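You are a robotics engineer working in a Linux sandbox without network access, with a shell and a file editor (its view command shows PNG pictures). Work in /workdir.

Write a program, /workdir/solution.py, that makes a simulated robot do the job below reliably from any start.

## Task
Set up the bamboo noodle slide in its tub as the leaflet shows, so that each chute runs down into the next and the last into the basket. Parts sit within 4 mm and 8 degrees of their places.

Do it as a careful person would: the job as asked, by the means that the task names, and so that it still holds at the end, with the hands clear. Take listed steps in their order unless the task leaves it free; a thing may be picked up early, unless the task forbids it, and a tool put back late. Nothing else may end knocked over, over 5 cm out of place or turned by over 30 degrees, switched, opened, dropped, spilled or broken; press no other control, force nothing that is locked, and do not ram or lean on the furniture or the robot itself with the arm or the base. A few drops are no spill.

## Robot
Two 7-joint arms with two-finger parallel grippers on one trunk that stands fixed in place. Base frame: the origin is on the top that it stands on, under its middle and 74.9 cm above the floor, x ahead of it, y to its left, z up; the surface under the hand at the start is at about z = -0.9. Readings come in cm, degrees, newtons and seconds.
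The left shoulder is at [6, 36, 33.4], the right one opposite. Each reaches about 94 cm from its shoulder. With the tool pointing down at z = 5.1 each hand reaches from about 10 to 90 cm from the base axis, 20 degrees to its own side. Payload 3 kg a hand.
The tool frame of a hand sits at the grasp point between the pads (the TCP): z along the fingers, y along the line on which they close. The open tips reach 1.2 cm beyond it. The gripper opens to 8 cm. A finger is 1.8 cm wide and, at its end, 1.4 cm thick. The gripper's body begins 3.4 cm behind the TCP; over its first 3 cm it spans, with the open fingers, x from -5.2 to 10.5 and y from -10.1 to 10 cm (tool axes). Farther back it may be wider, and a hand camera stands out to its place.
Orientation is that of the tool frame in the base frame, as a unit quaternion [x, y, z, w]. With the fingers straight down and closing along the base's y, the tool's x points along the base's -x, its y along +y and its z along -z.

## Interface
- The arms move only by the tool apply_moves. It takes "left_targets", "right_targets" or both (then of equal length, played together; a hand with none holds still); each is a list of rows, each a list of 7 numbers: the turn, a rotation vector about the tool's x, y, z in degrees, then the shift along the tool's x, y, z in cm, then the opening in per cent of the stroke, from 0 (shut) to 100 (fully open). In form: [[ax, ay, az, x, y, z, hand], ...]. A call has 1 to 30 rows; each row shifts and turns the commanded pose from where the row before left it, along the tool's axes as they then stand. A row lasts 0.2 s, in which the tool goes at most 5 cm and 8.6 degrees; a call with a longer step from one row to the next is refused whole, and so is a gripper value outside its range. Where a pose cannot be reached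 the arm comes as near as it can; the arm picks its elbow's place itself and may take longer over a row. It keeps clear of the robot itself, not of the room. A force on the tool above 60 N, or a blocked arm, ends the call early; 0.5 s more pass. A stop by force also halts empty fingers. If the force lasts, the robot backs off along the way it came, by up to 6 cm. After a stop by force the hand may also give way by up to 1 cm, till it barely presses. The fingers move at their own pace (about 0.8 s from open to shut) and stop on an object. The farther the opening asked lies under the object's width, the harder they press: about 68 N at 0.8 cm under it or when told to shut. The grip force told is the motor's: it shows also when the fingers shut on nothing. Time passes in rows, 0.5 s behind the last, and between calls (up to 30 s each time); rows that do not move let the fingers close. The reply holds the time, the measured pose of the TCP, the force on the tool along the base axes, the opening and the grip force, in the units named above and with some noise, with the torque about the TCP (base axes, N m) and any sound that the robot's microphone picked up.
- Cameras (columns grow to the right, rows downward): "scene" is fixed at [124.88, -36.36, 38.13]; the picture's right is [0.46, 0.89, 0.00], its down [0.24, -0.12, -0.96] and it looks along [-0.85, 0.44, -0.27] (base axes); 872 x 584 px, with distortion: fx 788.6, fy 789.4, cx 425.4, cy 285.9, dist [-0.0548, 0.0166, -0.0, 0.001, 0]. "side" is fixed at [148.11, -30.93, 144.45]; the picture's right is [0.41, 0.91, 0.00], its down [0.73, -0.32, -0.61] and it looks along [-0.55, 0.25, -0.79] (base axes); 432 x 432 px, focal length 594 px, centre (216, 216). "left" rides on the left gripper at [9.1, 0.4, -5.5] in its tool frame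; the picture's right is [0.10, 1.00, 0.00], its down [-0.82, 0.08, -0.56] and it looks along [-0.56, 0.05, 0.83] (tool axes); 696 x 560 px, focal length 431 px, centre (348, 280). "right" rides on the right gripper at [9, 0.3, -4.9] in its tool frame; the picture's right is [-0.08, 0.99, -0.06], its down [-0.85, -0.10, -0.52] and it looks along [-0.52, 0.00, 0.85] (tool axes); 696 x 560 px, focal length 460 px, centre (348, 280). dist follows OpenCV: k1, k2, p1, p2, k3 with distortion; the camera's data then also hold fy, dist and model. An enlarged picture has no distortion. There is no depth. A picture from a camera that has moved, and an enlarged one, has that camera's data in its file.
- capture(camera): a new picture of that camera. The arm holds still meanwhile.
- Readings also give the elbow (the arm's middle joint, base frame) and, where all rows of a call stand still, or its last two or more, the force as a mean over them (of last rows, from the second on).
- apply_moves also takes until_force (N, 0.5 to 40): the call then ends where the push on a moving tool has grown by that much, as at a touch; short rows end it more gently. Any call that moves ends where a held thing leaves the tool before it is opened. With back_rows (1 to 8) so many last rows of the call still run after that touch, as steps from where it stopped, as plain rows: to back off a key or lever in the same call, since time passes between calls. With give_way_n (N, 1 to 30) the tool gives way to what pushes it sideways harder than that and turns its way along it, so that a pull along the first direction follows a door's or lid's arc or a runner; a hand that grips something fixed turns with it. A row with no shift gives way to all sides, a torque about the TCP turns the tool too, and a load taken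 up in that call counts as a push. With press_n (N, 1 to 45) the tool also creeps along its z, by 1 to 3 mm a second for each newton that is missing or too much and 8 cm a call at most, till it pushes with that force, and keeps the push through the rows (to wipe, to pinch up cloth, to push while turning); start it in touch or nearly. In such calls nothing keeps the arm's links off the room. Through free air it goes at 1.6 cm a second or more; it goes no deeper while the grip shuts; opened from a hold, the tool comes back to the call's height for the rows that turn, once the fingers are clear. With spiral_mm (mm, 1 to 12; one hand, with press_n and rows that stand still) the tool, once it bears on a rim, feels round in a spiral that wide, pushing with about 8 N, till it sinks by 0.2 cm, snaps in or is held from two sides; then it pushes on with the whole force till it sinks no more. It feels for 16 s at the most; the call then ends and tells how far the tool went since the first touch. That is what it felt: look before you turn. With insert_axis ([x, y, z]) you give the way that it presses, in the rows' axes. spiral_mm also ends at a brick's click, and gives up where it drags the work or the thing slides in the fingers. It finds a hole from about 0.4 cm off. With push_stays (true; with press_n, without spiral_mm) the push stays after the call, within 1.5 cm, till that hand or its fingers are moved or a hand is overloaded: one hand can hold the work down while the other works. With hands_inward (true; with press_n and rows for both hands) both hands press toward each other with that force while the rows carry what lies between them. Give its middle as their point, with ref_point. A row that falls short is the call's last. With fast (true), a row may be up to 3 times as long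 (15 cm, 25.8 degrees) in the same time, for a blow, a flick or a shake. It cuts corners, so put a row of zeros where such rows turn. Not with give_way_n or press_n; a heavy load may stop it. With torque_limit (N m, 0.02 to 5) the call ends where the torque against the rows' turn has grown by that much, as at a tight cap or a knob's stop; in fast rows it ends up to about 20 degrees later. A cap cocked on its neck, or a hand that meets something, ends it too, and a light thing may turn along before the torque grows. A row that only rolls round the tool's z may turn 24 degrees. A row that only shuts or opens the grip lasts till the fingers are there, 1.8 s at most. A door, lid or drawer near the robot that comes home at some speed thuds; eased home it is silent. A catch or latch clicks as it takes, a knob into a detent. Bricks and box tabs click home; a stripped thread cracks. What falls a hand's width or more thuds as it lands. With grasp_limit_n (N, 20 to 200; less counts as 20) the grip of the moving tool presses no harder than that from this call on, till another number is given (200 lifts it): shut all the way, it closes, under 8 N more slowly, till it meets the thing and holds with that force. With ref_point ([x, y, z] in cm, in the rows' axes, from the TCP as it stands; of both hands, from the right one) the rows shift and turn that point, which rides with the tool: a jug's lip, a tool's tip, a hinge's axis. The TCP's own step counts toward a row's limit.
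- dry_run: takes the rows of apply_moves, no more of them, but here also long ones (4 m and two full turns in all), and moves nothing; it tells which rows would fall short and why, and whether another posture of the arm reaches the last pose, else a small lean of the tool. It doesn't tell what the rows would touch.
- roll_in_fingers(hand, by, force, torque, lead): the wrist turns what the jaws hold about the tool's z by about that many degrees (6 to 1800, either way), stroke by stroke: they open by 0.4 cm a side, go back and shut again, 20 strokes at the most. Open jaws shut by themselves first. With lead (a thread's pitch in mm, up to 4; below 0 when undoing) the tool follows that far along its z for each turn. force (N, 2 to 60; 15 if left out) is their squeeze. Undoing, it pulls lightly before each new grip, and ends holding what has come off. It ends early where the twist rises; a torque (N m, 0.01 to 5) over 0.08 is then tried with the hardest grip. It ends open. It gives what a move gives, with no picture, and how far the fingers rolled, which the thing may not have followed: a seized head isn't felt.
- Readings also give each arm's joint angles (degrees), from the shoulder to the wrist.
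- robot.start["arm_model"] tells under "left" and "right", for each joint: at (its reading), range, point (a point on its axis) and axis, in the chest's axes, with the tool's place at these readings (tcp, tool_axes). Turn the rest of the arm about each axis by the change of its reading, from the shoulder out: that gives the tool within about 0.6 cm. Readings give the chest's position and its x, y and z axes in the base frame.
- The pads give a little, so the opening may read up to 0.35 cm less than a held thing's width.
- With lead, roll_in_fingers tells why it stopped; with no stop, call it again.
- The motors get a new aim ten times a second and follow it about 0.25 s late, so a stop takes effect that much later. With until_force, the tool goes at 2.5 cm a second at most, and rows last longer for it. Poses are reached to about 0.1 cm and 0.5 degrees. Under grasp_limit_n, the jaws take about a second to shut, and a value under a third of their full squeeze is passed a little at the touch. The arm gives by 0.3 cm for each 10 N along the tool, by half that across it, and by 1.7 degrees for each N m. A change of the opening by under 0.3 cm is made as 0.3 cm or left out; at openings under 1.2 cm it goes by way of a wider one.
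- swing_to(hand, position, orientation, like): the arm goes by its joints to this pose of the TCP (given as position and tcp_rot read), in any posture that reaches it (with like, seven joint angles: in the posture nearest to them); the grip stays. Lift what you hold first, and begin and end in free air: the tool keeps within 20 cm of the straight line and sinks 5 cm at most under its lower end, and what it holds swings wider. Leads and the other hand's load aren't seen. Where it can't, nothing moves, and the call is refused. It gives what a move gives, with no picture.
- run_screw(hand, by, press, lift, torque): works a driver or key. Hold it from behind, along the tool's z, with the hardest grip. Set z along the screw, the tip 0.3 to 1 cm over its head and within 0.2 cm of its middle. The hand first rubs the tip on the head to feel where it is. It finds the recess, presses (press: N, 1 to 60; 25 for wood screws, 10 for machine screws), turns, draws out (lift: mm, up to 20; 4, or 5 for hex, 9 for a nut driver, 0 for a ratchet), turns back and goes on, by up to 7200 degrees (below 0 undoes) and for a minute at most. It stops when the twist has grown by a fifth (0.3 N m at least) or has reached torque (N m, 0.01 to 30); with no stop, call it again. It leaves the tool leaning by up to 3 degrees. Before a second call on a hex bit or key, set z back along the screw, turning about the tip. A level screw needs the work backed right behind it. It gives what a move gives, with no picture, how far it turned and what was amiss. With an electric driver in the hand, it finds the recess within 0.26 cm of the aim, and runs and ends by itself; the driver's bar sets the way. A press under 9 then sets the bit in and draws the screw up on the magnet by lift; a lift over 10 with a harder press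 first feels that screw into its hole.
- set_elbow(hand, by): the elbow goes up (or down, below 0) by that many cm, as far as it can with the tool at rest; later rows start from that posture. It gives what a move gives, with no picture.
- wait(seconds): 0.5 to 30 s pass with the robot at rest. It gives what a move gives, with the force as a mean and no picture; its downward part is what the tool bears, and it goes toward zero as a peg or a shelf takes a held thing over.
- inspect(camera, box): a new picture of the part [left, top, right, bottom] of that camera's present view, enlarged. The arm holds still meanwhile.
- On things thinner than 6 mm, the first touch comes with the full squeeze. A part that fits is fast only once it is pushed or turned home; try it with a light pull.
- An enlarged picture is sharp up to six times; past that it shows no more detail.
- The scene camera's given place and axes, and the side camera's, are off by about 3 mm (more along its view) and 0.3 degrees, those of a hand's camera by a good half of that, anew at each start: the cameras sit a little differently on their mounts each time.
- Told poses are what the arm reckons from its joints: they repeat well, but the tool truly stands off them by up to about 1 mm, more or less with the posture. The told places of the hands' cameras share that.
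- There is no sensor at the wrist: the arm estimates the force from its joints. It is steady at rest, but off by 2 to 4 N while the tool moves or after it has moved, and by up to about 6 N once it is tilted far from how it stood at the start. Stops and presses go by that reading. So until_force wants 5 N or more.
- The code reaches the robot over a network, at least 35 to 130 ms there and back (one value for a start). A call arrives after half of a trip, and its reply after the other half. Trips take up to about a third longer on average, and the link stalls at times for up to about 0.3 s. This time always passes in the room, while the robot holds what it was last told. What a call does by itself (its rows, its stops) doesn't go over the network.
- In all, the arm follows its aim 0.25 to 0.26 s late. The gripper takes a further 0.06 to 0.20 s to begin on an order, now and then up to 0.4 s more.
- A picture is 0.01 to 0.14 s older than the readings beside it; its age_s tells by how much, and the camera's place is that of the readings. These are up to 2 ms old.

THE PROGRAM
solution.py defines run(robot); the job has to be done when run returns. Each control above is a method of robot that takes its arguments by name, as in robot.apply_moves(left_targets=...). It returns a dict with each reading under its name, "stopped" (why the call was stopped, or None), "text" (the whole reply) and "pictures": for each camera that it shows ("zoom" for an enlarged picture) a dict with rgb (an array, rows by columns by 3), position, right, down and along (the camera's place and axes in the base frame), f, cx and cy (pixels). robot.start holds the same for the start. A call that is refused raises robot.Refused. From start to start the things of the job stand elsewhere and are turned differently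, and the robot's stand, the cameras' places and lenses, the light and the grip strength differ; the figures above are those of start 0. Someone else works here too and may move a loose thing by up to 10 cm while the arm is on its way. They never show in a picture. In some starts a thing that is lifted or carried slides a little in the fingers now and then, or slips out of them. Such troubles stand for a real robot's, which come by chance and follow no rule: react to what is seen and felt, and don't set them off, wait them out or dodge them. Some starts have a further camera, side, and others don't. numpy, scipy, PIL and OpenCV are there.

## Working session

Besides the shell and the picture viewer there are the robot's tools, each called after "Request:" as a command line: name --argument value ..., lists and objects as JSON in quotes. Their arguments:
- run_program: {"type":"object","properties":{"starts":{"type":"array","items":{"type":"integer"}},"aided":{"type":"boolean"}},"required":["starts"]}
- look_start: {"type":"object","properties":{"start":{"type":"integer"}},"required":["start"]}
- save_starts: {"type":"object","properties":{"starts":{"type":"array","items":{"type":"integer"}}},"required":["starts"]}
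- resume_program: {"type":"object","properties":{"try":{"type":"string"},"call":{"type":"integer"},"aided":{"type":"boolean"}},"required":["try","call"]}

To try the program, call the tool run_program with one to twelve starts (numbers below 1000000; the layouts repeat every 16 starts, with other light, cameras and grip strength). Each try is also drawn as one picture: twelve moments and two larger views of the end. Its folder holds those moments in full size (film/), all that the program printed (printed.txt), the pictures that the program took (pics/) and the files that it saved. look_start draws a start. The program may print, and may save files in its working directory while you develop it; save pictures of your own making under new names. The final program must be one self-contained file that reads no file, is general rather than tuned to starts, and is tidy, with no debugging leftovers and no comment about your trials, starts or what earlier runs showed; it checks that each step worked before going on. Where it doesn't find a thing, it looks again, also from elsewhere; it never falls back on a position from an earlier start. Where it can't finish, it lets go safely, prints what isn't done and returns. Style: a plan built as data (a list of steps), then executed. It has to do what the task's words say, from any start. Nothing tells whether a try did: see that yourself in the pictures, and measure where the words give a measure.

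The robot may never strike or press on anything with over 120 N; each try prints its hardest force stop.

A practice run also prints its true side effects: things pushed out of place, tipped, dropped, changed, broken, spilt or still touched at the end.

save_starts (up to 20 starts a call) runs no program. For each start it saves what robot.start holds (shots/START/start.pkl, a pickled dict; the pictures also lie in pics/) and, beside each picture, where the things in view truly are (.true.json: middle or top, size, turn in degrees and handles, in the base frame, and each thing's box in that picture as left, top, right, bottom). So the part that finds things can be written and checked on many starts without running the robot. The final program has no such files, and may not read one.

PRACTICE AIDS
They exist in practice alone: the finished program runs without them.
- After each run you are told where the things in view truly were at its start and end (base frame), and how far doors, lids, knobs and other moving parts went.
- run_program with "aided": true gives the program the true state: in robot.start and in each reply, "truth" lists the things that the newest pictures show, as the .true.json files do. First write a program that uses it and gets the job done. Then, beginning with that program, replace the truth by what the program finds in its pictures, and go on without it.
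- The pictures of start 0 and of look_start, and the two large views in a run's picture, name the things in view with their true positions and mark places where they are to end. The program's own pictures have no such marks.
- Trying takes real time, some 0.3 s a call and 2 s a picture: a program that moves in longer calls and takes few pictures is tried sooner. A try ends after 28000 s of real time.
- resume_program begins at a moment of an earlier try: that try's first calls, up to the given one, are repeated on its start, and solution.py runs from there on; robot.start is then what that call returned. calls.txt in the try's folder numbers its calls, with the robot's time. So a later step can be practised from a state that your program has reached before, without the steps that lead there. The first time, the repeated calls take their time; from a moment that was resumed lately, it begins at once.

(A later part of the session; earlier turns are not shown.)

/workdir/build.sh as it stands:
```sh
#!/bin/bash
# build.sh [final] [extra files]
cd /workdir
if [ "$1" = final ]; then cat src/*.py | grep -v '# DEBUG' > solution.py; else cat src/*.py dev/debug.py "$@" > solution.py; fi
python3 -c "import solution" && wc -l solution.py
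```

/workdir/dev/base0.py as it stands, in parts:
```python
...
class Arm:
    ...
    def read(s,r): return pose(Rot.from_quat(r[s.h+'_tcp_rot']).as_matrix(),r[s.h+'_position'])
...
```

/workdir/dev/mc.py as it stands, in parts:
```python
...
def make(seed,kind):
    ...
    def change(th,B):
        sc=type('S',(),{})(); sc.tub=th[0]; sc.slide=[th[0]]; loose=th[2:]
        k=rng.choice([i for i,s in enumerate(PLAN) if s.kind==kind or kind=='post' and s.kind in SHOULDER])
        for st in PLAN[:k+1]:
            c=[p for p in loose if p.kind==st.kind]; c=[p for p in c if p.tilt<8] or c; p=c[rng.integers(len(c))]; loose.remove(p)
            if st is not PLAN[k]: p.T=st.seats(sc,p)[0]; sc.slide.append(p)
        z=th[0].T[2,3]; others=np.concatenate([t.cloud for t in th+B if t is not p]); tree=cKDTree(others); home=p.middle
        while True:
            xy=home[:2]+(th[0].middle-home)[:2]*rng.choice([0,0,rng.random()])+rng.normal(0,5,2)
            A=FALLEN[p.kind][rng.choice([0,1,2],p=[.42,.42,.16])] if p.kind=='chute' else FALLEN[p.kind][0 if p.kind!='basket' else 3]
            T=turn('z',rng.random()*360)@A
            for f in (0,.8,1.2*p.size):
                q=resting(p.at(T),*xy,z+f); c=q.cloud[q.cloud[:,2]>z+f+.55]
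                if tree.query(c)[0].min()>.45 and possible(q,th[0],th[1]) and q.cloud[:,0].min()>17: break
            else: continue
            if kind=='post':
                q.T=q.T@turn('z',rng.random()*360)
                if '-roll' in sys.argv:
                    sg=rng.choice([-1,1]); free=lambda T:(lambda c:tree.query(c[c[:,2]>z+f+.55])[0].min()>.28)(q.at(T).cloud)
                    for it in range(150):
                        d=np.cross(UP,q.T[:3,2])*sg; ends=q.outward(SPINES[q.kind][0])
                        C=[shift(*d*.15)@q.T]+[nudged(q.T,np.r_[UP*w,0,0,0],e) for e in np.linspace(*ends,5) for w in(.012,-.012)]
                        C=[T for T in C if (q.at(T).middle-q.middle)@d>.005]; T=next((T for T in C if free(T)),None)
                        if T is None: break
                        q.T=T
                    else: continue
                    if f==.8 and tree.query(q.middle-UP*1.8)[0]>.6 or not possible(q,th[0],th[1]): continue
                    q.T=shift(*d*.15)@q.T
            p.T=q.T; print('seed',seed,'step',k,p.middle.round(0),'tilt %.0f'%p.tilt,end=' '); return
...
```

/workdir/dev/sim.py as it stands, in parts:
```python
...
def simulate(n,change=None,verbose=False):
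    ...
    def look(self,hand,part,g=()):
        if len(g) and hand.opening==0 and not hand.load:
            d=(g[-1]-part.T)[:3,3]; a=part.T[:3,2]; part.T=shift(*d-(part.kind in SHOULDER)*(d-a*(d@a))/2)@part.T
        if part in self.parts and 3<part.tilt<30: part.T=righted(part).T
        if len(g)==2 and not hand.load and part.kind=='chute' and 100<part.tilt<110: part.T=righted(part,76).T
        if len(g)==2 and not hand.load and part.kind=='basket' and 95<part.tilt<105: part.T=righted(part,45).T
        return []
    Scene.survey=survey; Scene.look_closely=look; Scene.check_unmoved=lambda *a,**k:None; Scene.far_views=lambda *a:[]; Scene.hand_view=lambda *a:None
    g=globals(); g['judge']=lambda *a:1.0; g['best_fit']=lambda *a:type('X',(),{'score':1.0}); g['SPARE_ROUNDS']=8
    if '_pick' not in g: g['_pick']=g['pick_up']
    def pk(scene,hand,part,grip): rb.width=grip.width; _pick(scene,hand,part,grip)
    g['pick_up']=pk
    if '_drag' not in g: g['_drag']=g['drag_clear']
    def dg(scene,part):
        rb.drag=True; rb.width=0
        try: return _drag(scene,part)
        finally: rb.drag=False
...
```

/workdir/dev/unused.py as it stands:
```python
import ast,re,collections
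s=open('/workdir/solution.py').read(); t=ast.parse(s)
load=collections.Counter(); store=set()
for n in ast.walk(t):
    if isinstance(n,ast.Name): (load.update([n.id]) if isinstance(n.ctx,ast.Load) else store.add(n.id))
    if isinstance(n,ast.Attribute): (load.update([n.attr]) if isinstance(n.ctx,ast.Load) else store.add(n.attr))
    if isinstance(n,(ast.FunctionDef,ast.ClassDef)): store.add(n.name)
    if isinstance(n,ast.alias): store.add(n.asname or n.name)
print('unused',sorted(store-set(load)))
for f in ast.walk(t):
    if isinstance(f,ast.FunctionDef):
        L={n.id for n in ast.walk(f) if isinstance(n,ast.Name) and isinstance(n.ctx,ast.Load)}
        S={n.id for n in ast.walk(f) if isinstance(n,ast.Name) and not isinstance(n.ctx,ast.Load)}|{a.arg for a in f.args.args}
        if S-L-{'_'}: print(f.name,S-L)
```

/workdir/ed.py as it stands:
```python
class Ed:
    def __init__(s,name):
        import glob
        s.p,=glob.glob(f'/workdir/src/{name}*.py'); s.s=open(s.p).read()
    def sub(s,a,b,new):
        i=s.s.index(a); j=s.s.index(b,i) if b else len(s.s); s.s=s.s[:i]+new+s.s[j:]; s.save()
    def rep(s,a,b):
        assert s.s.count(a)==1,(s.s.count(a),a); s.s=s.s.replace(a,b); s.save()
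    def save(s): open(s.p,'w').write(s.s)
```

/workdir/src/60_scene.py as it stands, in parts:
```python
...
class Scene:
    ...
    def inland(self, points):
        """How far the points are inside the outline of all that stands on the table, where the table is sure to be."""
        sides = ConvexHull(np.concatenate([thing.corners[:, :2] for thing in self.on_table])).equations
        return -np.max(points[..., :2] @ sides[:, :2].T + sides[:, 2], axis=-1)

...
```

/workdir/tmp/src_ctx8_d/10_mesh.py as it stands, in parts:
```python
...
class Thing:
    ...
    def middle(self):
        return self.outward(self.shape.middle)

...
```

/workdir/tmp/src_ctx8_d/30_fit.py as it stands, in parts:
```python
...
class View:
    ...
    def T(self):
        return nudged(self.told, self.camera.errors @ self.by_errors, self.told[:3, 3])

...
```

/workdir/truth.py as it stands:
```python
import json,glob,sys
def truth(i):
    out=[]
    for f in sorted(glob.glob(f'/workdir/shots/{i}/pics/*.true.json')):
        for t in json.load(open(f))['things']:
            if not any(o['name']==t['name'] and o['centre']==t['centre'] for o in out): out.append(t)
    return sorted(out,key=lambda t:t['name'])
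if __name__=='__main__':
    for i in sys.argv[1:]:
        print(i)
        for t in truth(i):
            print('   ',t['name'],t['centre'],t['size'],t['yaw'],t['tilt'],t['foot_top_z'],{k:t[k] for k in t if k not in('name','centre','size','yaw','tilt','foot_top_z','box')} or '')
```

View /workdir/tmp/m.png

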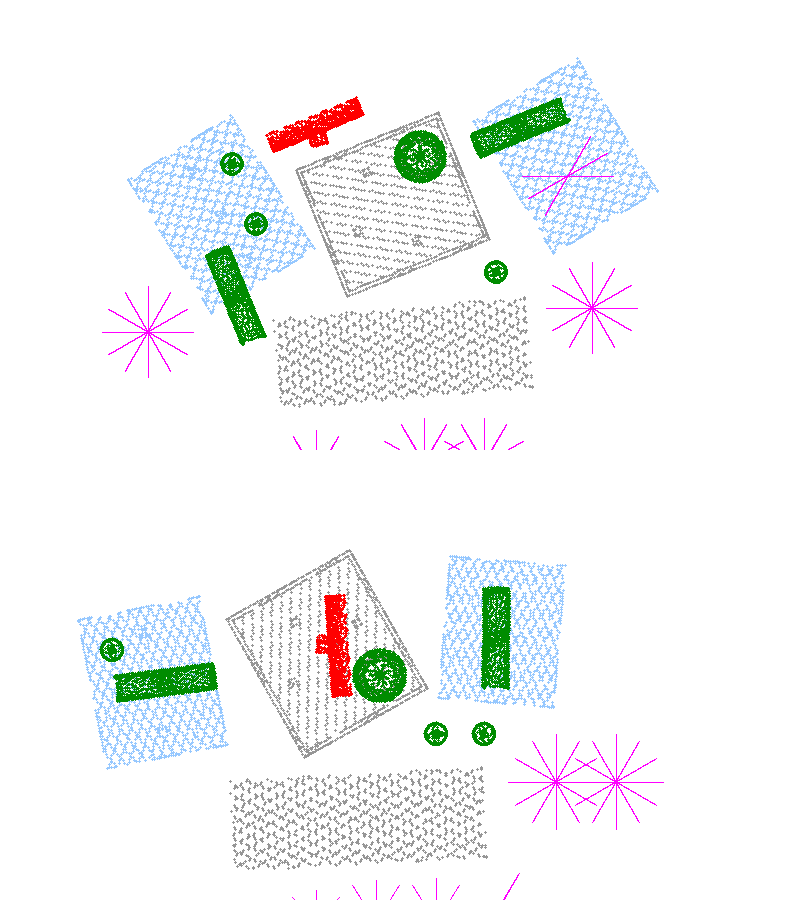

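```bash
cd /workdir && python3 - <<'EOF'
from ed import Ed
Ed('70').rep('''    inside, room = scene.inland(grid), steps.query(grid)[0]
''','''    grid = grid[grid[:, 0] > scene.leaflet.middle[0] + 5]
    inside, room = scene.inland(grid), steps.query(grid)[0]
''')
Ed('70').rep('''    for _ in range(min(8, len(grid))):''','''    for _ in range(min(10, len(grid))):''')
EOF
sed -i "s/^            A=FALLEN\[p.kind\]/            if '-tub' in sys.argv: xy=th[0].middle[:2]+rng.uniform(-7,7,2)\n            A=FALLEN[p.kind]/" dev/mc.py
sed -i "s/g\['SPARE_ROUNDS'\]=8/g['SPARE_ROUNDS']=int(os.environ.get('SPARE',8))/" dev/sim.py
export OMP_NUM_THREADS=1 OPENBLAS_NUM_THREADS=1 SPARE=16; (python3 dev/mc.py 5020 1 chute -one > tmp/a.txt 2>&1; python3 dev/sim.py 13 14 15 >> tmp/a.txt 2>&1 &) & python3 dev/mc.py 5021 1 chute -one > tmp/b.txt 2>&1; sleep 100; cat tmp/a.txt tmp/b.txt
```

```text
seed 5020 step 5 [51.  4.  3.] tilt 76 8 OK cpu 44 nr 0 tr 0 r~c4 l~s4 r~m3 l~t3 r~c12 l:t3 l:m3 l:s3 r:c4 r:c4
13 OK cpu 38 nr 0 tr 0 r:b3 l:t3 r:m3 r:s4 l:c3 l:c4 l~c12 l~c9 l:c4
14 OK cpu 40 nr 0 tr 0 r:b3 r:t3 l:m3 r:s3 l:c3 l:c3 l~c9 r~c9 r:c3
15 OK cpu 19 nr 0 tr 0 r:b3 l:t3 r:m3 r~s6 r:s3 l:c6 l:c6 l:c3
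seed 5021 step 5 [51. 11.  2.] tilt 76 5 OK cpu 48 nr 0 tr 0 l~c3 r~s4 l~m3 l~t3 l~c9 l:t3 l:m3 r:s4 r:c3 l:c4
```

```bash
cd /workdir && export OMP_NUM_THREADS=1 OPENBLAS_NUM_THREADS=1 SPARE=16; (python3 dev/sim.py 14 13 15 -v | grep "reach\|rows" | tail -60 | grep -A3 STOPOVER | cut -c1-140 > tmp/a.txt &) ; SRC=tmp/src_ctx8_d python3 dev/sim.py 14 13 15 -v | grep "reach\|rows" | grep -A3 STOPOVER | cut -c1-140 > tmp/b.txt; sleep 35; cat tmp/a.txt; echo OLD; cat tmp/b.txt
```

```text
   reach left chute [36.5 31.8  1.7] cost 9.5 grip 562 [ 0.  -0.8  0.3] lean 14 open 4.3 STOPOVER
   carry strain 6.0 rows 54 top 25
   reach right chute [ 50.  -26.    2.3] cost 9.9 grip 453 [-8.4  0.   5.6] lean 42 open 2.0 STOPOVER
   carry strain 2.9 rows 81 top 20
   reach right chute [ 50.  -26.    3.4] cost 3.2 grip 0 [-2.   0.   4.4] lean 8 open 6.6 
   carry strain 2.5 rows 26 top 29
--
   reach left chute [23.2 47.   1.1] cost 12.6 grip 600 [ 0.  -1.5 -0. ] lean 24 open 4.2 STOPOVER
   carry strain 3.2 rows 19 top 13
   reach left chute [46.  52.   1.8] cost 9.9 grip 495 [-8.1  0.   5.4] lean 42 open 2.0 STOPOVER
   carry strain 2.6 rows 31 top 12
   reach left chute [46.  52.   2.8] cost 4.5 grip 248 [ 2.  -0.   3.7] lean 7 open 6.4 
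   carry strain 4.0 rows 31 top 31
--
   reach right short [ 69.3 -34.8   1.6] cost 6.7 grip 9 [-0.2  0.   3.5] lean 21 open 6.0 STOPOVER
   carry strain 4.7 rows 27 top 11
   reach right short [ 61.6 -25.5   3.6] cost 3.9 grip 0 [-0.  -0.   3.8] lean 0 open 6.0 
   carry strain 4.7 rows 31 top 15
OLD
   reach left chute [36.5 31.8  1.7] cost 8.5 grip 562 [ 0.  -0.8  0.3] lean 14 open 4.3 STOPOVER
   carry strain 3.8 rows 21 top 9
   reach left chute [48.  38.   2.3] cost 9.9 grip 451 [-8.4  0.   5.6] lean 48 open 2.0 STOPOVER
   carry strain 4.1 rows 37 top 12
   reach left chute [48.  38.   3.4] cost 4.2 grip 230 [ 2.  -0.   3.9] lean 7 open 6.6 
   carry strain 3.7 rows 30 top 32
--
   reach left chute [23.2 47.   1.1] cost 12.6 grip 600 [ 0.  -1.5 -0. ] lean 24 open 4.2 STOPOVER
   carry strain 3.2 rows 19 top 13
   reach left chute [46.  52.   1.8] cost 9.9 grip 495 [-8.1  0.   5.4] lean 42 open 2.0 STOPOVER
   carry strain 2.6 rows 31 top 12
   reach left chute [46.  52.   2.8] cost 4.5 grip 248 [ 2.  -0.   3.7] lean 7 open 6.4 
   carry strain 4.0 rows 31 top 31
--
   reach right short [ 69.3 -34.8   1.6] cost 6.6 grip 9 [-0.2  0.   3.5] lean 21 open 6.0 STOPOVER
   carry strain 5.0 rows 27 top 11
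   reach right short [ 55.9 -19.3   3.6] cost 3.8 grip 264 [ 0.  -0.   3.8] lean 0 open 6.0 
   carry strain 3.8 rows 30 top 15
```

```bash
cd /workdir && cp tmp/src_ctx8_d/*.py src/ && python3 - <<'EOF'
from ed import Ed
Ed('60').rep('''    def inland(self, points):
        """How far the points are inside the outline of all that stands on the table, where the table is sure to be."""
        sides = ConvexHull(np.concatenate([thing.corners[:, :2] for thing in self.things + self.boards])).equations
''','''    def inland(self, points, more=()):
        """How far the points are inside the outline of all that stands on the table, where the table is sure to be."""
        corners = np.concatenate([thing.corners for thing in (*self.things, *self.boards, *more)])
        sides = ConvexHull(corners[:, :2]).equations
''')
Ed('70').rep('''    """Poses in which the part can rest on a board or on the table between the things, with room all round."""
    table = scene.tub.T[2, 3]
    points = np.concatenate([thing.cloud for thing in scene.things + scene.boards if thing is not part])
''','''    """Poses in which the part can rest with room all round: between the things, or else before the arms' stands."""
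    table, stands = scene.tub.T[2, 3], [hand.stand for hand in scene.hands]
    points = np.concatenate([thing.cloud for thing in scene.things + scene.boards + stands if thing is not part])
''')
Ed('70').rep('''    inside, room = scene.inland(grid), steps.query(grid)[0]
''','''    grid = grid[(scene.inland(grid, stands) > 4) & (grid[:, 0] > scene.leaflet.middle[0] + 5)]
    inside, room = scene.inland(grid), steps.query(grid)[0]
''')
Ed('70').rep('''    grid, poses = grid[np.argsort(-merit)][(np.minimum(inside, room) > 4)[np.argsort(-merit)]], []
    for _ in range(min(8, len(grid))):''','''    order = np.lexsort((-merit, inside < 4))
    grid, poses = grid[order[room[order] > 4]], []
    for _ in range(min(10, len(grid))):''')
EOF
export OMP_NUM_THREADS=1 OPENBLAS_NUM_THREADS=1 SPARE=16; (python3 dev/mc.py 5020 2 chute -one > tmp/b.txt 2>&1 &) ; python3 dev/sim.py 14 13 15 -v | grep "reach\|rows" | grep -A3 STOPOVER | cut -c1-140 > tmp/a.txt; sleep 30; cat tmp/a.txt tmp/b.txt
```

```text
   reach left chute [36.5 31.8  1.7] cost 10.2 grip 457 [ 0.  -1.3  0.3] lean 14 open 4.3 STOPOVER
   carry strain 4.9 rows 32 top 9
   reach left chute [60.  30.   2.3] cost 10.1 grip 453 [-8.4  0.   5.6] lean 42 open 2.0 STOPOVER
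   carry strain 3.3 rows 29 top 12
   reach left chute [46.  38.   3.4] cost 4.3 grip 230 [ 2.  -0.   3.9] lean 7 open 6.6 
   carry strain 3.7 rows 30 top 32
--
   reach left chute [23.2 47.   1.1] cost 12.6 grip 600 [ 0.  -1.5 -0. ] lean 24 open 4.2 STOPOVER
   carry strain 3.2 rows 19 top 13
   reach left chute [46.  52.   1.8] cost 9.9 grip 495 [-8.1  0.   5.4] lean 42 open 2.0 STOPOVER
   carry strain 2.6 rows 31 top 12
   reach left chute [46.  52.   2.8] cost 4.5 grip 248 [ 2.  -0.   3.7] lean 7 open 6.4 
   carry strain 4.0 rows 31 top 31
--
   reach right short [ 69.3 -34.8   1.6] cost 6.6 grip 9 [-0.2  0.   3.5] lean 21 open 6.0 STOPOVER
   carry strain 5.0 rows 27 top 11
   reach right short [ 55.9 -19.3   3.6] cost 3.8 grip 264 [ 0.  -0.   3.8] lean 0 open 6.0 
   carry strain 3.8 rows 30 top 15
seed 5020 step 5 [51.  4.  3.] tilt 76 8 OK cpu 47 nr 0 tr 0 r~c4 l~s4 r~m3 l~t3 r~c9 l:t3 l:m3 l:s3 r:c4 r:c4
```

```bash
cd /workdir; cat tmp/b.txt; sed -i 's/range(min(10, len(grid)))/range(min(8, len(grid)))/' src/70_task.py; export OMP_NUM_THREADS=1 OPENBLAS_NUM_THREADS=1 SPARE=16; (python3 dev/mc.py 5020 2 chute -one > tmp/b.txt 2>&1 &) ; python3 dev/sim.py 14 13 15 -v | grep "reach\|rows" | grep -A3 STOPOVER | cut -c1-140 > tmp/a.txt; sleep 60; cat tmp/a.txt tmp/b.txt; sed -n '/^def free_poses/,/^def stopovers/p' src/70_task.py
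```

```text
seed 5020 step 5 [51.  4.  3.] tilt 76 8 OK cpu 47 nr 0 tr 0 r~c4 l~s4 r~m3 l~t3 r~c9 l:t3 l:m3 l:s3 r:c4 r:c4
seed 5021 step 5 [51. 11.  2.] tilt 76 5 OK cpu 60 nr 0 tr 0 l~c3 r~s4 l~m3 l~t3 l~c8 l:t3 l:m3 r:s4 l:c4 l:c4
   reach left chute [36.5 31.8  1.7] cost 8.5 grip 562 [ 0.  -0.8  0.3] lean 14 open 4.3 STOPOVER
   carry strain 3.8 rows 21 top 9
   reach left chute [48.  38.   2.3] cost 9.9 grip 451 [-8.4  0.   5.6] lean 48 open 2.0 STOPOVER
   carry strain 4.1 rows 37 top 12
   reach left chute [48.  38.   3.4] cost 4.2 grip 230 [ 2.  -0.   3.9] lean 7 open 6.6 
   carry strain 3.7 rows 30 top 32
--
   reach left chute [23.2 47.   1.1] cost 12.6 grip 600 [ 0.  -1.5 -0. ] lean 24 open 4.2 STOPOVER
   carry strain 3.2 rows 19 top 13
   reach left chute [46.  52.   1.8] cost 9.9 grip 495 [-8.1  0.   5.4] lean 42 open 2.0 STOPOVER
   carry strain 2.6 rows 31 top 12
   reach left chute [46.  52.   2.8] cost 4.5 grip 248 [ 2.  -0.   3.7] lean 7 open 6.4 
   carry strain 4.0 rows 31 top 31
--
   reach right short [ 69.3 -34.8   1.6] cost 6.6 grip 9 [-0.2  0.   3.5] lean 21 open 6.0 STOPOVER
   carry strain 5.0 rows 27 top 11
   reach right short [ 55.9 -19.3   3.6] cost 3.8 grip 264 [ 0.  -0.   3.8] lean 0 open 6.0 
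   carry strain 3.8 rows 30 top 15
seed 5020 step 5 [51.  4.  3.] tilt 76 8 OK cpu 49 nr 0 tr 0 r~c4 l~s4 r~m3 l~t3 r~c9 l:t3 l:m3 l:s3 r:c4 r:c4
seed 5021 step 5 [51. 11.  2.] tilt 76 5 OK cpu 59 nr 0 tr 0 l~c3 r~s4 l~m3 l~t3 l~c8 l:t3 l:m3 r:s4 l:c4 l:c4
def free_poses(scene, part, attitudes):
    """Poses in which the part can rest with room all round: between the things, or else before the arms' stands."""
    table, stands = scene.tub.T[2, 3], [hand.stand for hand in scene.hands]
    points = np.concatenate([thing.cloud for thing in scene.things + scene.boards + stands if thing is not part])
    points, heights = points[:, :2], points[:, 2] - table
    anything, raised = cKDTree(points), cKDTree(points[heights > BOARD + 0.1])
    steps = cKDTree(points[(heights > 0.1) & (np.abs(heights - BOARD) > 0.1)])
    grid = FIRST_CELL + np.argwhere(np.ones(CELLS)[::5, ::5]) * 5 * CELL
    grid = grid[(scene.inland(grid, stands) > 4) & (grid[:, 0] > scene.leaflet.middle[0] + 5)]
    inside, room = scene.inland(grid), steps.query(grid)[0]
    for fallen in (other for other in scene.parts if other is not part and other.tilt > 30):
        room = np.minimum(room, np.linalg.norm(grid - fallen.middle[:2], axis=1) - 16)
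    merit = np.minimum(room, 11) + np.minimum(inside, 15) / 3 - np.linalg.norm(grid - part.middle[:2], axis=1) / 15
    order = np.lexsort((-merit, inside < 4))
    grid, poses = grid[order[room[order] > 4]], []
    for _ in range(min(8, len(grid))):
        spot, grid = grid[0], grid[np.argsort(np.linalg.norm(grid - grid[0], axis=1) < 10, kind="stable")]
        floor, taken = (table + BOARD, raised) if anything.query(spot)[0] < 1 else (table, anything)
        laid = [resting(part.at(turn("z", yaw) @ T), *spot, floor) for T in attitudes for yaw in range(0, 360, 30)]
        poses += [thing.T for thing in laid if taken.query(thing.cloud[::5, :2])[0].min() > 2]
    return [T for T in poses if part not in scene.parts or np.greater(apart(T, part.T), (5, 40)).any()]


def stopovers(scene, part, seats):
```

```bash
cd /workdir && rm -rf tmp/src_ctx8_e; cp -r src tmp/src_ctx8_e; export OMP_NUM_THREADS=1 OPENBLAS_NUM_THREADS=1 SPARE=16 SRC=tmp/src_ctx8_e; seq 6000 6023 | xargs -P2 -I{} sh -c 'timeout 400 python3 dev/mc.py {} 1 chute -one -tub > tmp/mct_{}.txt 2>&1'; cat tmp/mct_60*.txt | cut -c1-200
```

```text
seed 6000 step 5 [44. 14.  2.] tilt 76 12 OK cpu 28 nr 0 tr 0 l~c3 l~s3 DRAG r~c9 l:s4 r:c3 l:c4
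seed 6001 step 6 [53.  8.  3.] tilt 76 15 OK cpu 58 nr 3 tr 0 l~c3 l~c6 r~s4 DRAG l~c15 DRAG r:s4 r:c3 l:c4 l~c9 r:c3 r:c4 r:c4 r:c4
seed 6002 step 5 [49. -3.  3.] tilt 76 9 OK cpu 31 nr 0 tr 0 r~c3 l~s3 DRAG l~c10 l:s3 r:c3 r:c3
seed 6003 step 4 [50. 14.  2.] tilt 76 5 OK cpu 28 nr 0 tr 0 l~s5 l~m3 l~t3 r~c8 l:t3 l:m3 l:s4 l:c3
seed 6004 step 4 [49.  1.  3.] tilt 76 14 OK cpu 24 nr 0 tr 0 r~s3 l~m3 DRAG r~c11 l:m3 r:s3 l:c3
seed 6005 step 6 [50. 23.  2.] tilt 76 3 OK cpu 39 nr 0 tr 0 l~c3 l~c4 l~s4 r~m3 l~c12 l~c10 r:m3 l:s4 l:c3 l:c3 l:c4
seed 6006 step 6 [49. 12.  3.] tilt 76 15 OK cpu 45 nr 0 tr 0 l~c3 l~c6 l~s4 l~m3 l~t3 r~c16 l:t3 l:m3 l:s3 r:c3 l:c4 r~c10 l:c4
seed 6007 step 6 [47. 19.  2.] tilt 76 4 OK cpu 47 nr 0 tr 0 l~c3 l~c3 l~s3 l~m3 l~t3 r~c8 l:t3 l:m3 l:s3 l:c3 l:c3 r~c10 r:c4
seed 6008 step 5 [45. 16.  2.] tilt 76 3 OK cpu 31 nr 0 tr 0 l~c3 l~s3 r~m3 l~c9 r:m3 l:s4 l:c4 r:c4
seed 6009 step 4 [53. 19.  2.] tilt 76 4 OK cpu 35 nr 0 tr 0 l~s4 l~m3 l~t3 r~c8 l:t3 l:m3 l:s4 l:c3
seed 6010 step 5 [49. -3.  3.] tilt 76 14 OK cpu 59 nr 0 tr 0 r~c3 r~s4 l~m3 l~t2 l~c8 l:t3 l:m3 r:s4 r:c3 l~c9 l~c9 l:c3
seed 6011 step 6 [46.  2.  3.] tilt 76 8 OK cpu 41 nr 1 tr 0 l~c3 l~c4 l~s4 r~m3 l~t3 r~c9 r~c9 l:t3 l:m3 l:s3 l:c4 l:c3 r~c10 r:c3
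seed 6012 step 6 [50.  1.  3.] tilt 76 8 OK cpu 34 nr 0 tr 0 r~c3 l~c4 l~s4 DRAG r~c9 l:s4 l:c4 r:c3 r~c10 r:c3
seed 6013 step 5 [49.  7.  3.] tilt 76 8 OK cpu 29 nr 0 tr 0 r~c4 l~s4 r~m3 l~c14 r:m3 l:s4 r:c4 l:c4
seed 6014 step 6 [46.  0.  3.] tilt 76 9 OK cpu 37 nr 0 tr 0 l~c3 r~c3 l~s3 l~m3 l~c11 l:m3 l:s3 r:c3 l:c3 r~c10 r:c3
seed 6015 step 6 [45.  8.  2.] tilt 76 0 OK cpu 70 nr 0 tr 0 r~c3 r~c3 l~s3 r~m3 r~t3 r~c9 r:t3 r:m3 l:s3 r:c3 r:c3 r~c9 r~c10 r:c3
seed 6016 step 5 [49. -1.  3.] tilt 76 9 OK cpu 46 nr 0 tr 0 r~c3 l~s3 l~m3 DRAG l~c9 l:m3 l:s3 r:c3 r:c3
seed 6017 step 6 [49. 21.  2.] tilt 76 3 OK cpu 59 nr 0 tr 0 l~c3 l~c4 l~s4 r~m3 DRAG l~c12 r:m3 l:s4 l:c3 l:c4 r~c11 r:c3
seed 6018 step 5 [50. -1.  3.] tilt 76 9 OK cpu 44 nr 0 tr 0 r~c3 r~s4 l~m3 l~t2 r~c8 l:t3 l:m3 l:s3 r:c3 r:c3
seed 6019 step 4 [45. 16.  2.] tilt 172 12 OK cpu 9 nr 0 tr 0 r~c7 l:c4
seed 6020 step 5 [51. 11.  3.] tilt 76 11 OK cpu 21 nr 0 tr 0 l~c4 r~s4 l~c11 r:s4 l:c4 r:c3
seed 6021 step 4 [53. 18.  2.] tilt 76 4 OK cpu 34 nr 0 tr 0 r~s4 l~m3 DRAG l~c13 l:m3 l:s4 l:c4
seed 6022 step 6 [51.  3.  3.] tilt 76 14 OK cpu 41 nr 0 tr 0 l~c3 r~c3 l~s3 l~c15 l:s3 r:c3 r:c3 r~c9 r~c10 r:c3
seed 6023 step 5 [53.  8.  3.] tilt 76 2 OK cpu 36 nr 0 tr 0 r~c3 l~s3 l~m3 l~t3 r~c10 l:t3 l:m3 l:s3 r:c3 l:c3
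```

```bash
cd /workdir && ./build.sh final && awk 'length>120' solution.py && python3 dev/unused.py && grep -c DEBUG solution.py; cp solution.py tmp/solution_final_d.py; python3 -c "import ast;ast.parse(open('solution.py').read())"
```

```text
1783 solution.py
unused ['_', '__init__', 'run']
__init__ {'layer'}
0
```

Request:
run_program --starts '[6412,6413,6414,6415,6400,6401,6402,6403,6404,6405,6409,6411]'

```text
start 6412: the program ran to its end; ended at 467 s after 265 calls; force stops 0; side effects: none; picture: runs/037_start6412/film.png
truly, at the start (base frame, cm): noodle tub middle [44.9, 18.0, 0.9], turned 99.0 degrees; catch basket middle [62.2, -3.1, 2.2], turned 125.0 degrees; short bamboo post middle [68.1, -12.9, 3.3], turned 144.0 degrees; bamboo chute middle [52.2, 48.2, 3.0], turned -81.0 degrees; medium bamboo post middle [42.9, -1.0, 6.3], turned -4.0 degrees; bamboo chute middle [43.8, 46.7, 3.0], turned 100.0 degrees; tall bamboo post middle [54.4, -10.9, 9.2], turned 66.0 degrees; bamboo chute middle [33.9, 48.0, 3.0], turned -82.0 degrees; bamboo post board middle [55.1, -8.3, -0.3], turned 99.0 degrees; noodle slide leaflet middle [20.7, 6.9, 12.5], turned 98.0 degrees
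truly, at the end (base frame, cm): noodle tub middle [44.9, 18.0, 0.9], turned 99.0 degrees; catch basket middle [52.2, 11.2, 2.6], turned 161.0 degrees; short bamboo post middle [51.6, 21.2, 3.7], turned -81.0 degrees; bamboo chute middle [51.7, 21.3, 8.6], turned -81.0 degrees; medium bamboo post middle [41.6, 25.3, 6.7], turned 8.0 degrees; bamboo chute middle [41.4, 25.3, 14.5], turned 9.0 degrees; tall bamboo post middle [37.5, 15.3, 9.6], turned 97.0 degrees; bamboo chute middle [37.5, 15.2, 20.5], turned 99.0 degrees; chute board middle [43.8, 46.8, 0.0], turned 99.0 degrees
Next: basket into the ring.
Next: tall post onto its peg.
Next: medium post onto its peg.
Next: short post onto its peg.
Next: chute onto the short post, running into the basket.
Next: chute onto the medium post, running into the low chute.
Next: chute onto the tall post, running into the middle chute.
The slide is set up.

start 6413: the program ran to its end; ended at 562 s after 322 calls; force stops 0; side effects: none; picture: runs/037_start6413/film.png
truly, at the start (base frame, cm): noodle tub middle [43.0, 15.4, 0.8], turned 108.0 degrees; catch basket middle [57.5, -8.5, 2.0], turned -23.0 degrees; short bamboo post middle [59.2, -16.8, 3.2], turned -86.0 degrees; bamboo chute middle [52.6, 44.5, 3.0], turned 79.0 degrees; medium bamboo post middle [37.6, -8.5, 6.1], turned 150.0 degrees; bamboo chute middle [39.0, 47.5, 3.0], turned 92.0 degrees; tall bamboo post middle [37.7, -15.1, 9.0], turned 84.0 degrees; bamboo chute middle [23.9, 46.5, 1.4], turned 135.0 degrees; bamboo post board middle [48.4, -11.9, -0.4], turned 103.0 degrees
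truly, at the end (base frame, cm): noodle tub middle [43.0, 15.4, 0.8], turned 108.0 degrees; catch basket middle [51.1, 9.9, 2.5], turned 35.0 degrees; short bamboo post middle [49.1, 19.6, 3.6], turned 17.0 degrees; bamboo chute middle [49.1, 19.7, 8.4], turned -73.0 degrees; medium bamboo post middle [38.7, 22.0, 6.6], turned 108.0 degrees; bamboo chute middle [38.5, 22.0, 14.3], turned 17.0 degrees; tall bamboo post middle [36.2, 11.7, 9.5], turned 108.0 degrees; bamboo chute middle [36.3, 11.5, 20.2], turned 107.0 degrees; chute board middle [40.7, 45.7, 0.0], turned 99.0 degrees
Next: basket into the ring.
Next: tall post onto its peg.
Next: medium post onto its peg.
Next: short post onto its peg.
Next: chute onto the short post, running into the basket.
Next: chute onto the medium post, running into the low chute.
Next: chute onto the tall post, running into the middle chute.
Next: chute onto the tall post, running into the middle chute.
Next: chute onto the tall post, running into the middle chute.
The slide is set up.

start 6414: the program ran to its end; ended at 604 s after 348 calls; force stops 0; side effects: none; picture: runs/037_start6414/film.png
truly, at the start (base frame, cm): noodle tub middle [50.3, 1.4, 1.5], turned 83.0 degrees; catch basket middle [57.5, -20.1, 2.7], turned 34.0 degrees; short bamboo post middle [61.4, -38.5, 3.9], turned 71.0 degrees; bamboo chute middle [63.4, 35.3, 3.7], turned 78.0 degrees; medium bamboo post middle [43.5, -23.3, 6.9], turned -100.0 degrees; bamboo chute middle [53.6, 33.6, 3.7], turned 104.0 degrees; tall bamboo post middle [48.0, -32.5, 10.0], turned 159.0 degrees; bamboo chute middle [36.7, 31.8, 1.8], turned 97.0 degrees; bamboo post board middle [53.2, -27.4, 0.2], turned 79.0 degrees; chute board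 middle [53.6, 33.7, 0.6], turned 104.0 degrees; noodle slide leaflet middle [21.6, 3.4, 13.1], turned 98.0 degrees
truly, at the end (base frame, cm): noodle tub middle [50.2, 1.4, 1.5], turned 83.0 degrees; catch basket middle [55.4, -7.3, 3.2], turned 96.0 degrees; short bamboo post middle [57.8, 2.6, 4.4], turned 173.0 degrees; bamboo chute middle [57.8, 2.7, 9.3], turned -98.0 degrees; medium bamboo post middle [49.1, 9.4, 7.4], turned -97.0 degrees; bamboo chute middle [48.9, 9.4, 15.4], turned -7.0 degrees; tall bamboo post middle [42.2, 0.8, 10.4], turned 174.0 degrees; bamboo chute middle [42.3, 0.7, 21.5], turned 83.0 degrees
Next: basket into the ring.
Next: tall post onto its peg.
Next: medium post onto its peg.
Next: short post onto its peg.
Next: chute onto the short post, running into the basket.
Next: chute onto the medium post, running into the low chute.
Next: chute onto the tall post, running into the middle chute.
Next: chute onto the tall post, running into the middle chute.
Next: chute onto the tall post, running into the middle chute.
The slide is set up.

start 6415: the program ran to its end; ended at 522 s after 294 calls; force stops 0; side effects: none; picture: runs/037_start6415/film.png
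truly, at the start (base frame, cm): noodle tub middle [51.0, 8.3, 1.3], turned 78.0 degrees; catch basket middle [59.5, -19.6, 2.6], turned -18.0 degrees; short bamboo post middle [68.8, -35.3, 1.5], turned 33.0 degrees; bamboo chute middle [55.1, 40.9, 3.4], turned 94.0 degrees; medium bamboo post middle [49.1, -21.3, 6.6], turned -84.0 degrees; bamboo chute middle [48.7, 39.8, 3.4], turned 99.0 degrees; tall bamboo post middle [48.1, -12.4, 9.5], turned -174.0 degrees; bamboo chute middle [37.1, 41.3, 3.4], turned -72.0 degrees; bamboo post board middle [54.5, -20.3, 0.1], turned 89.0 degrees; chute board middle [48.7, 39.9, 0.5], turned 99.0 degrees
truly, at the end (base frame, cm): noodle tub middle [51.0, 8.3, 1.3], turned 78.0 degrees; catch basket middle [55.3, -0.3, 3.0], turned 2.0 degrees; short bamboo post middle [58.3, 9.0, 4.1], turned 79.0 degrees; bamboo chute middle [50.3, 16.1, 14.7], turned -12.0 degrees; medium bamboo post middle [50.4, 16.1, 7.0], turned -102.0 degrees; bamboo chute middle [43.3, 8.2, 20.5], turned 79.0 degrees; tall bamboo post middle [43.3, 8.3, 9.9], turned 169.0 degrees; bamboo chute middle [58.4, 9.1, 8.9], turned -101.0 degrees
Next: basket into the ring.
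Next: tall post onto its peg.
Next: medium post onto its peg.
Next: short post onto its peg.
Next: short post onto its peg.
Next: chute onto the short post, running into the basket.
Next: chute onto the medium post, running into the low chute.
Next: chute onto the tall post, running into the middle chute.
The slide is set up.

start 6400: the program ran to its end; ended at 606 s after 304 calls; force stops 0; side effects: none; picture: runs/037_start6400/film.png
truly, at the start (base frame, cm): noodle tub middle [44.0, 12.1, 0.6], turned 108.0 degrees; catch basket middle [60.2, -10.0, 1.8], turned 65.0 degrees; short bamboo post middle [60.7, -23.4, 2.9], turned 82.0 degrees; bamboo chute middle [49.3, 42.2, 2.7], turned 134.0 degrees; medium bamboo post middle [44.4, -8.7, 5.8], turned -104.0 degrees; bamboo chute middle [44.2, 37.5, 2.7], turned -55.0 degrees; tall bamboo post middle [52.0, -17.7, 8.6], turned -9.0 degrees; bamboo chute middle [30.1, 37.9, 2.7], turned 171.0 degrees; bamboo post board middle [56.4, -13.9, -0.5], turned 111.0 degrees; chute board middle [43.5, 39.8, -0.2], turned 114.0 degrees; noodle slide leaflet middle [20.2, -0.5, 12.3], turned 112.0 degrees
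truly, at the end (base frame, cm): noodle tub middle [44.1, 12.1, 0.6], turned 108.0 degrees; catch basket middle [51.9, 6.9, 2.3], turned 104.0 degrees; short bamboo post middle [50.0, 16.2, 3.4], turned -162.0 degrees; bamboo chute middle [39.7, 18.5, 13.7], turned 18.0 degrees; medium bamboo post middle [39.9, 18.5, 6.2], turned -71.0 degrees; bamboo chute middle [37.5, 8.4, 19.5], turned 108.0 degrees; tall bamboo post middle [37.5, 8.5, 9.1], turned 19.0 degrees; bamboo chute middle [50.0, 16.3, 8.0], turned -72.0 degrees
Next: basket into the ring.
Next: tall post onto its peg.
Next: medium post onto its peg.
Next: short post onto its peg.
Looking again: stopped in row 5 (right hand): the held thing left the tool; the commanded pose is now the measured one.
Next: chute onto the short post, running into the basket.
Next: chute onto the medium post, running into the low chute.
Next: chute onto the tall post, running into the middle chute.
The slide is set up.

start 6401: the program ran to its end; ended at 635 s after 340 calls; force stops 0; side effects: none; picture: runs/037_start6401/film.png
truly, at the start (base frame, cm): noodle tub middle [50.4, 5.3, 1.4], turned 72.0 degrees; catch basket middle [60.0, -26.8, 2.6], turned -63.0 degrees; short bamboo post middle [52.1, -30.8, 3.7], turned -127.0 degrees; bamboo chute middle [66.9, 31.5, 3.5], turned -123.0 degrees; medium bamboo post middle [45.7, -16.0, 6.5], turned 98.0 degrees; bamboo chute middle [60.4, 35.7, 3.5], turned -123.0 degrees; tall bamboo post middle [38.8, -25.1, 9.2], turned -90.0 degrees; bamboo chute middle [36.0, 32.6, 2.7], turned -4.0 degrees; bamboo post board middle [49.2, -23.3, 0.3], turned 69.0 degrees; chute board middle [60.3, 35.6, 0.7], turned 57.0 degrees; noodle slide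 leaflet middle [22.7, 4.5, 13.2], turned 78.0 degrees
truly, at the end (base frame, cm): noodle tub middle [50.3, 5.3, 1.4], turned 72.0 degrees; catch basket middle [53.5, -3.5, 3.0], turned 55.0 degrees; short bamboo post middle [57.4, 5.1, 4.1], turned -18.0 degrees; bamboo chute middle [43.1, 6.1, 19.8], turned 72.0 degrees; medium bamboo post middle [50.7, 12.8, 6.9], turned -17.0 degrees; bamboo chute middle [50.6, 12.8, 14.2], turned -18.0 degrees; tall bamboo post middle [43.1, 6.2, 9.6], turned -108.0 degrees; bamboo chute middle [57.4, 5.2, 8.6], turned -108.0 degrees
Next: basket into the ring.
Next: tall post onto its peg.
Next: medium post onto its peg.
Next: short post onto its peg.
Looking again: the short post is not where it should be.
Next: short post onto its peg.
Next: chute onto the short post, running into the basket.
Next: chute onto the medium post, running into the low chute.
Next: chute onto the tall post, running into the middle chute.
The slide is set up.

start 6402: the program ran to its end; ended at 1276 s after 668 calls; force stops 0; side effects: none; picture: runs/037_start6402/film.png
truly, at the start (base frame, cm): noodle tub middle [50.1, 3.9, 1.4], turned 79.0 degrees; catch basket middle [53.6, -19.8, 2.8], turned 96.0 degrees; short bamboo post middle [44.8, -31.0, 3.9], turned 164.0 degrees; bamboo chute middle [66.0, 29.9, 3.6], turned -120.0 degrees; medium bamboo post middle [36.6, -23.9, 6.8], turned 64.0 degrees; bamboo chute middle [59.7, 36.9, 3.6], turned -123.0 degrees; tall bamboo post middle [38.4, -18.3, 9.7], turned -141.0 degrees; bamboo chute middle [38.0, 37.7, 2.8], turned 149.0 degrees; bamboo post board middle [48.0, -22.6, 0.3], turned 78.0 degrees; chute board middle [59.6, 36.8, 0.7], turned 57.0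 degrees
truly, at the end (base frame, cm): noodle tub middle [50.1, 3.9, 1.4], turned 79.0 degrees; catch basket middle [54.7, -4.8, 3.1], turned -126.0 degrees; short bamboo post middle [57.4, 4.6, 4.2], turned -101.0 degrees; bamboo chute middle [57.4, 4.7, 9.0], turned -101.0 degrees; medium bamboo post middle [49.5, 11.6, 7.1], turned -11.0 degrees; bamboo chute middle [42.4, 3.7, 20.6], turned 79.0 degrees; tall bamboo post middle [42.5, 3.8, 10.0], turned -101.0 degrees; bamboo chute middle [49.4, 11.7, 14.8], turned -11.0 degrees
Next: basket into the ring.
Next: tall post onto its peg.
Next: medium post onto its peg.
Looking again: stopped in row 30 (left hand): the held thing left the tool; the commanded pose is now the measured one.
Next: medium post onto its peg.
Next: medium post onto its peg.
Looking again: the medium post doesn't go down into its place.
Next: medium post onto its peg.
Next: short post onto its peg.
Next: chute onto the short post, running into the basket.
Next: chute onto the medium post, running into the low chute.
Looking again: stopped in row 12 (left hand): the held thing left the tool; the commanded pose is now the measured one.
Next: chute onto the medium post, running into the low chute.
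Next: chute onto the medium post, running into the low chute.
Looking again: the chute is not where it should be.
Next: chute onto the medium post, running into the low chute.
Next: chute onto the tall post, running into the middle chute.
Next: chute onto the tall post, running into the middle chute.
The slide is set up.

start 6403: the program ran to its end; ended at 502 s after 264 calls; force stops 0; side effects: none; picture: runs/037_start6403/film.png
truly, at the start (base frame, cm): noodle tub middle [47.7, 17.2, 0.6], turned 99.0 degrees; catch basket middle [46.5, -17.1, 1.8], turned -120.0 degrees; short bamboo post middle [57.7, -20.5, 2.9], turned -145.0 degrees; bamboo chute middle [46.6, 51.2, 2.7], turned 120.0 degrees; medium bamboo post middle [39.2, -1.3, 5.8], turned 5.0 degrees; bamboo chute middle [38.5, 45.4, 2.7], turned -67.0 degrees; tall bamboo post middle [47.1, -3.7, 8.6], turned 63.0 degrees; bamboo chute middle [30.5, 39.7, 2.7], turned -75.0 degrees; bamboo post board middle [50.1, -11.4, -0.6], turned 81.0 degrees; chute board middle [38.5, 45.4, -0.2], turned 113.0 degrees
truly, at the end (base frame, cm): noodle tub middle [47.7, 17.2, 0.6], turned 99.0 degrees; catch basket middle [54.7, 10.6, 2.2], turned 102.0 degrees; short bamboo post middle [54.1, 20.3, 3.3], turned -171.0 degrees; bamboo chute middle [54.2, 20.4, 8.0], turned -81.0 degrees; medium bamboo post middle [44.5, 24.1, 6.2], turned -82.0 degrees; bamboo chute middle [40.7, 14.4, 19.4], turned 99.0 degrees; tall bamboo post middle [40.6, 14.5, 9.0], turned 98.0 degrees; bamboo chute middle [44.4, 24.1, 13.7], turned 10.0 degrees; chute board middle [38.5, 45.4, -0.2], turned 113.0 degrees
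Next: basket into the ring.
Next: tall post onto its peg.
Next: medium post onto its peg.
Next: short post onto its peg.
Next: chute onto the short post, running into the basket.
Next: chute onto the medium post, running into the low chute.
Next: chute onto the tall post, running into the middle chute.
The slide is set up.

start 6404: the program ran to its end; ended at 478 s after 269 calls; force stops 0; side effects: none; picture: runs/037_start6404/film.png
truly, at the start (base frame, cm): noodle tub middle [50.3, 16.0, 0.9], turned 87.0 degrees; catch basket middle [61.2, -8.1, 2.1], turned 50.0 degrees; short bamboo post middle [50.5, -20.3, 3.1], turned 180.0 degrees; bamboo chute middle [60.2, 42.0, 2.9], turned 84.0 degrees; medium bamboo post middle [44.3, -12.5, 6.0], turned -38.0 degrees; bamboo chute middle [52.3, 43.9, 2.9], turned -102.0 degrees; tall bamboo post middle [42.7, -17.4, 8.8], turned -113.0 degrees; bamboo chute middle [35.3, 41.5, 2.2], turned -16.0 degrees; bamboo post board middle [51.7, -13.9, -0.3], turned 87.0 degrees; chute board middle [52.3, 43.8, 0.1], turned 78.0 degrees
truly, at the end (base frame, cm): noodle tub middle [50.3, 16.0, 0.9], turned 87.0 degrees; catch basket middle [55.7, 8.3, 2.5], turned 72.0 degrees; short bamboo post middle [57.2, 17.7, 3.6], turned 177.0 degrees; bamboo chute middle [57.3, 17.8, 8.2], turned -93.0 degrees; medium bamboo post middle [48.7, 23.4, 6.4], turned 177.0 degrees; bamboo chute middle [48.6, 23.4, 13.8], turned -3.0 degrees; tall bamboo post middle [43.0, 14.9, 9.2], turned -92.0 degrees; bamboo chute middle [43.0, 14.8, 19.4], turned 87.0 degrees
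Next: basket into the ring.
Next: tall post onto its peg.
Next: medium post onto its peg.
Next: short post onto its peg.
Next: chute onto the short post, running into the basket.
Next: chute onto the medium post, running into the low chute.
Next: chute onto the tall post, running into the middle chute.
The slide is set up.

start 6405: the program ran to its end; ended at 494 s after 268 calls; force stops 0; side effects: none; picture: runs/037_start6405/film.png
truly, at the start (base frame, cm): noodle tub middle [49.3, 12.1, 0.9], turned 29.0 degrees; catch basket middle [61.6, -14.2, 2.1], turned 157.0 degrees; short bamboo post middle [41.2, -24.7, 3.2], turned 100.0 degrees; bamboo chute middle [52.6, 42.7, 2.9], turned -79.0 degrees; medium bamboo post middle [50.0, -10.1, 6.0], turned 60.0 degrees; bamboo chute middle [44.6, 39.0, 2.9], turned 97.0 degrees; tall bamboo post middle [44.1, -7.9, 8.9], turned 107.0 degrees; bamboo chute middle [34.3, 39.4, 2.9], turned -66.0 degrees; bamboo post board middle [52.9, -17.0, -0.3], turned 85.0 degrees; chute board middle [44.5, 41.1, 0.1], turned 101.0 degrees
truly, at the end (base frame, cm): noodle tub middle [49.3, 12.1, 0.9], turned 29.0 degrees; catch basket middle [45.6, 3.4, 2.5], turned -142.0 degrees; short bamboo post middle [54.4, 7.1, 3.6], turned 119.0 degrees; bamboo chute middle [54.5, 7.1, 8.3], turned -151.0 degrees; medium bamboo post middle [54.7, 17.5, 6.4], turned -149.0 degrees; bamboo chute middle [54.6, 17.6, 13.9], turned -61.0 degrees; tall bamboo post middle [44.4, 17.8, 9.3], turned 119.0 degrees; bamboo chute middle [44.3, 17.7, 19.6], turned 30.0 degrees
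Next: basket into the ring.
Next: tall post onto its peg.
Next: medium post onto its peg.
Next: short post onto its peg.
Next: chute onto the short post, running into the basket.
Next: chute onto the medium post, running into the low chute.
Next: chute onto the tall post, running into the middle chute.
The slide is set up.

start 6409: the program ran to its end; ended at 629 s after 338 calls; force stops 0; side effects: none; picture: runs/037_start6409/film.png
truly, at the start (base frame, cm): noodle tub middle [49.2, -2.7, 1.5], turned 79.0 degrees; catch basket middle [54.2, -27.4, 2.7], turned -115.0 degrees; short bamboo post middle [41.6, -39.4, 3.9], turned -166.0 degrees; bamboo chute middle [66.7, 28.8, 3.7], turned 82.0 degrees; medium bamboo post middle [38.8, -19.2, 7.1], turned 135.0 degrees; bamboo chute middle [56.5, 24.3, 3.7], turned 90.0 degrees; tall bamboo post middle [35.6, -31.4, 10.2], turned -139.0 degrees; bamboo chute middle [46.8, 29.7, 3.7], turned -138.0 degrees; bamboo post board middle [46.5, -30.9, 0.2], turned 78.0 degrees; chute board middle [56.5, 24.5, 0.5], turned 79.0 degrees
truly, at the end (base frame, cm): noodle tub middle [49.3, -2.7, 1.5], turned 79.0 degrees; catch basket middle [54.0, -11.8, 3.3], turned -14.0 degrees; short bamboo post middle [57.1, -1.9, 4.5], turned -11.0 degrees; bamboo chute middle [57.1, -1.7, 9.6], turned -101.0 degrees; medium bamboo post middle [48.6, 5.7, 7.6], turned -10.0 degrees; bamboo chute middle [41.0, -2.8, 22.1], turned 79.0 degrees; tall bamboo post middle [41.0, -2.7, 10.7], turned 170.0 degrees; bamboo chute middle [48.5, 5.7, 15.8], turned -11.0 degrees
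Next: basket into the ring.
Next: tall post onto its peg.
Next: medium post onto its peg.
Next: short post onto its peg.
Next: chute onto the short post, running into the basket.
Next: chute onto the medium post, running into the low chute.
Looking again: the short post is no longer where it was.
Next: chute onto the medium post, running into the low chute.
Next: chute onto the tall post, running into the middle chute.
The slide is set up.

start 6411: the program ran to its end; ended at 626 s after 331 calls; force stops 0; side effects: none; picture: runs/037_start6411/film.png
truly, at the start (base frame, cm): noodle tub middle [49.5, 8.1, 1.5], turned 91.0 degrees; catch basket middle [59.8, -27.2, 2.7], turned 55.0 degrees; short bamboo post middle [42.7, -28.4, 3.8], turned -129.0 degrees; bamboo chute middle [62.3, 40.1, 3.5], turned -88.0 degrees; medium bamboo post middle [42.5, -13.7, 6.5], turned 149.0 degrees; bamboo chute middle [55.8, 36.2, 3.5], turned 85.0 degrees; tall bamboo post middle [47.7, -23.9, 9.3], turned -39.0 degrees; bamboo chute middle [47.9, 37.0, 3.5], turned 85.0 degrees; bamboo post board middle [51.8, -21.2, 0.4], turned 82.0 degrees; noodle slide leaflet middle [23.4, 7.3, 13.2], turned 83.0 degrees
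truly, at the end (base frame, cm): noodle tub middle [49.5, 8.1, 1.5], turned 91.0 degrees; catch basket middle [55.4, 1.1, 3.0], turned 162.0 degrees; short bamboo post middle [56.1, 10.2, 4.1], turned -89.0 degrees; bamboo chute middle [42.5, 6.3, 19.5], turned 91.0 degrees; medium bamboo post middle [47.4, 15.1, 6.8], turned 2.0 degrees; bamboo chute middle [47.3, 15.1, 14.1], turned 2.0 degrees; tall bamboo post middle [42.5, 6.4, 9.6], turned -178.0 degrees; bamboo chute middle [56.1, 10.3, 8.6], turned -88.0 degrees
Next: basket into the ring.
Next: tall post onto its peg.
Looking again: stopped in row 21 (right hand): the held thing left the tool; the commanded pose is now the measured one.
Next: tall post onto its peg.
Next: medium post onto its peg.
Next: short post onto its peg.
Next: chute onto the short post, running into the basket.
Next: chute onto the medium post, running into the low chute.
Next: chute onto the tall post, running into the middle chute.
The slide is set up.
```

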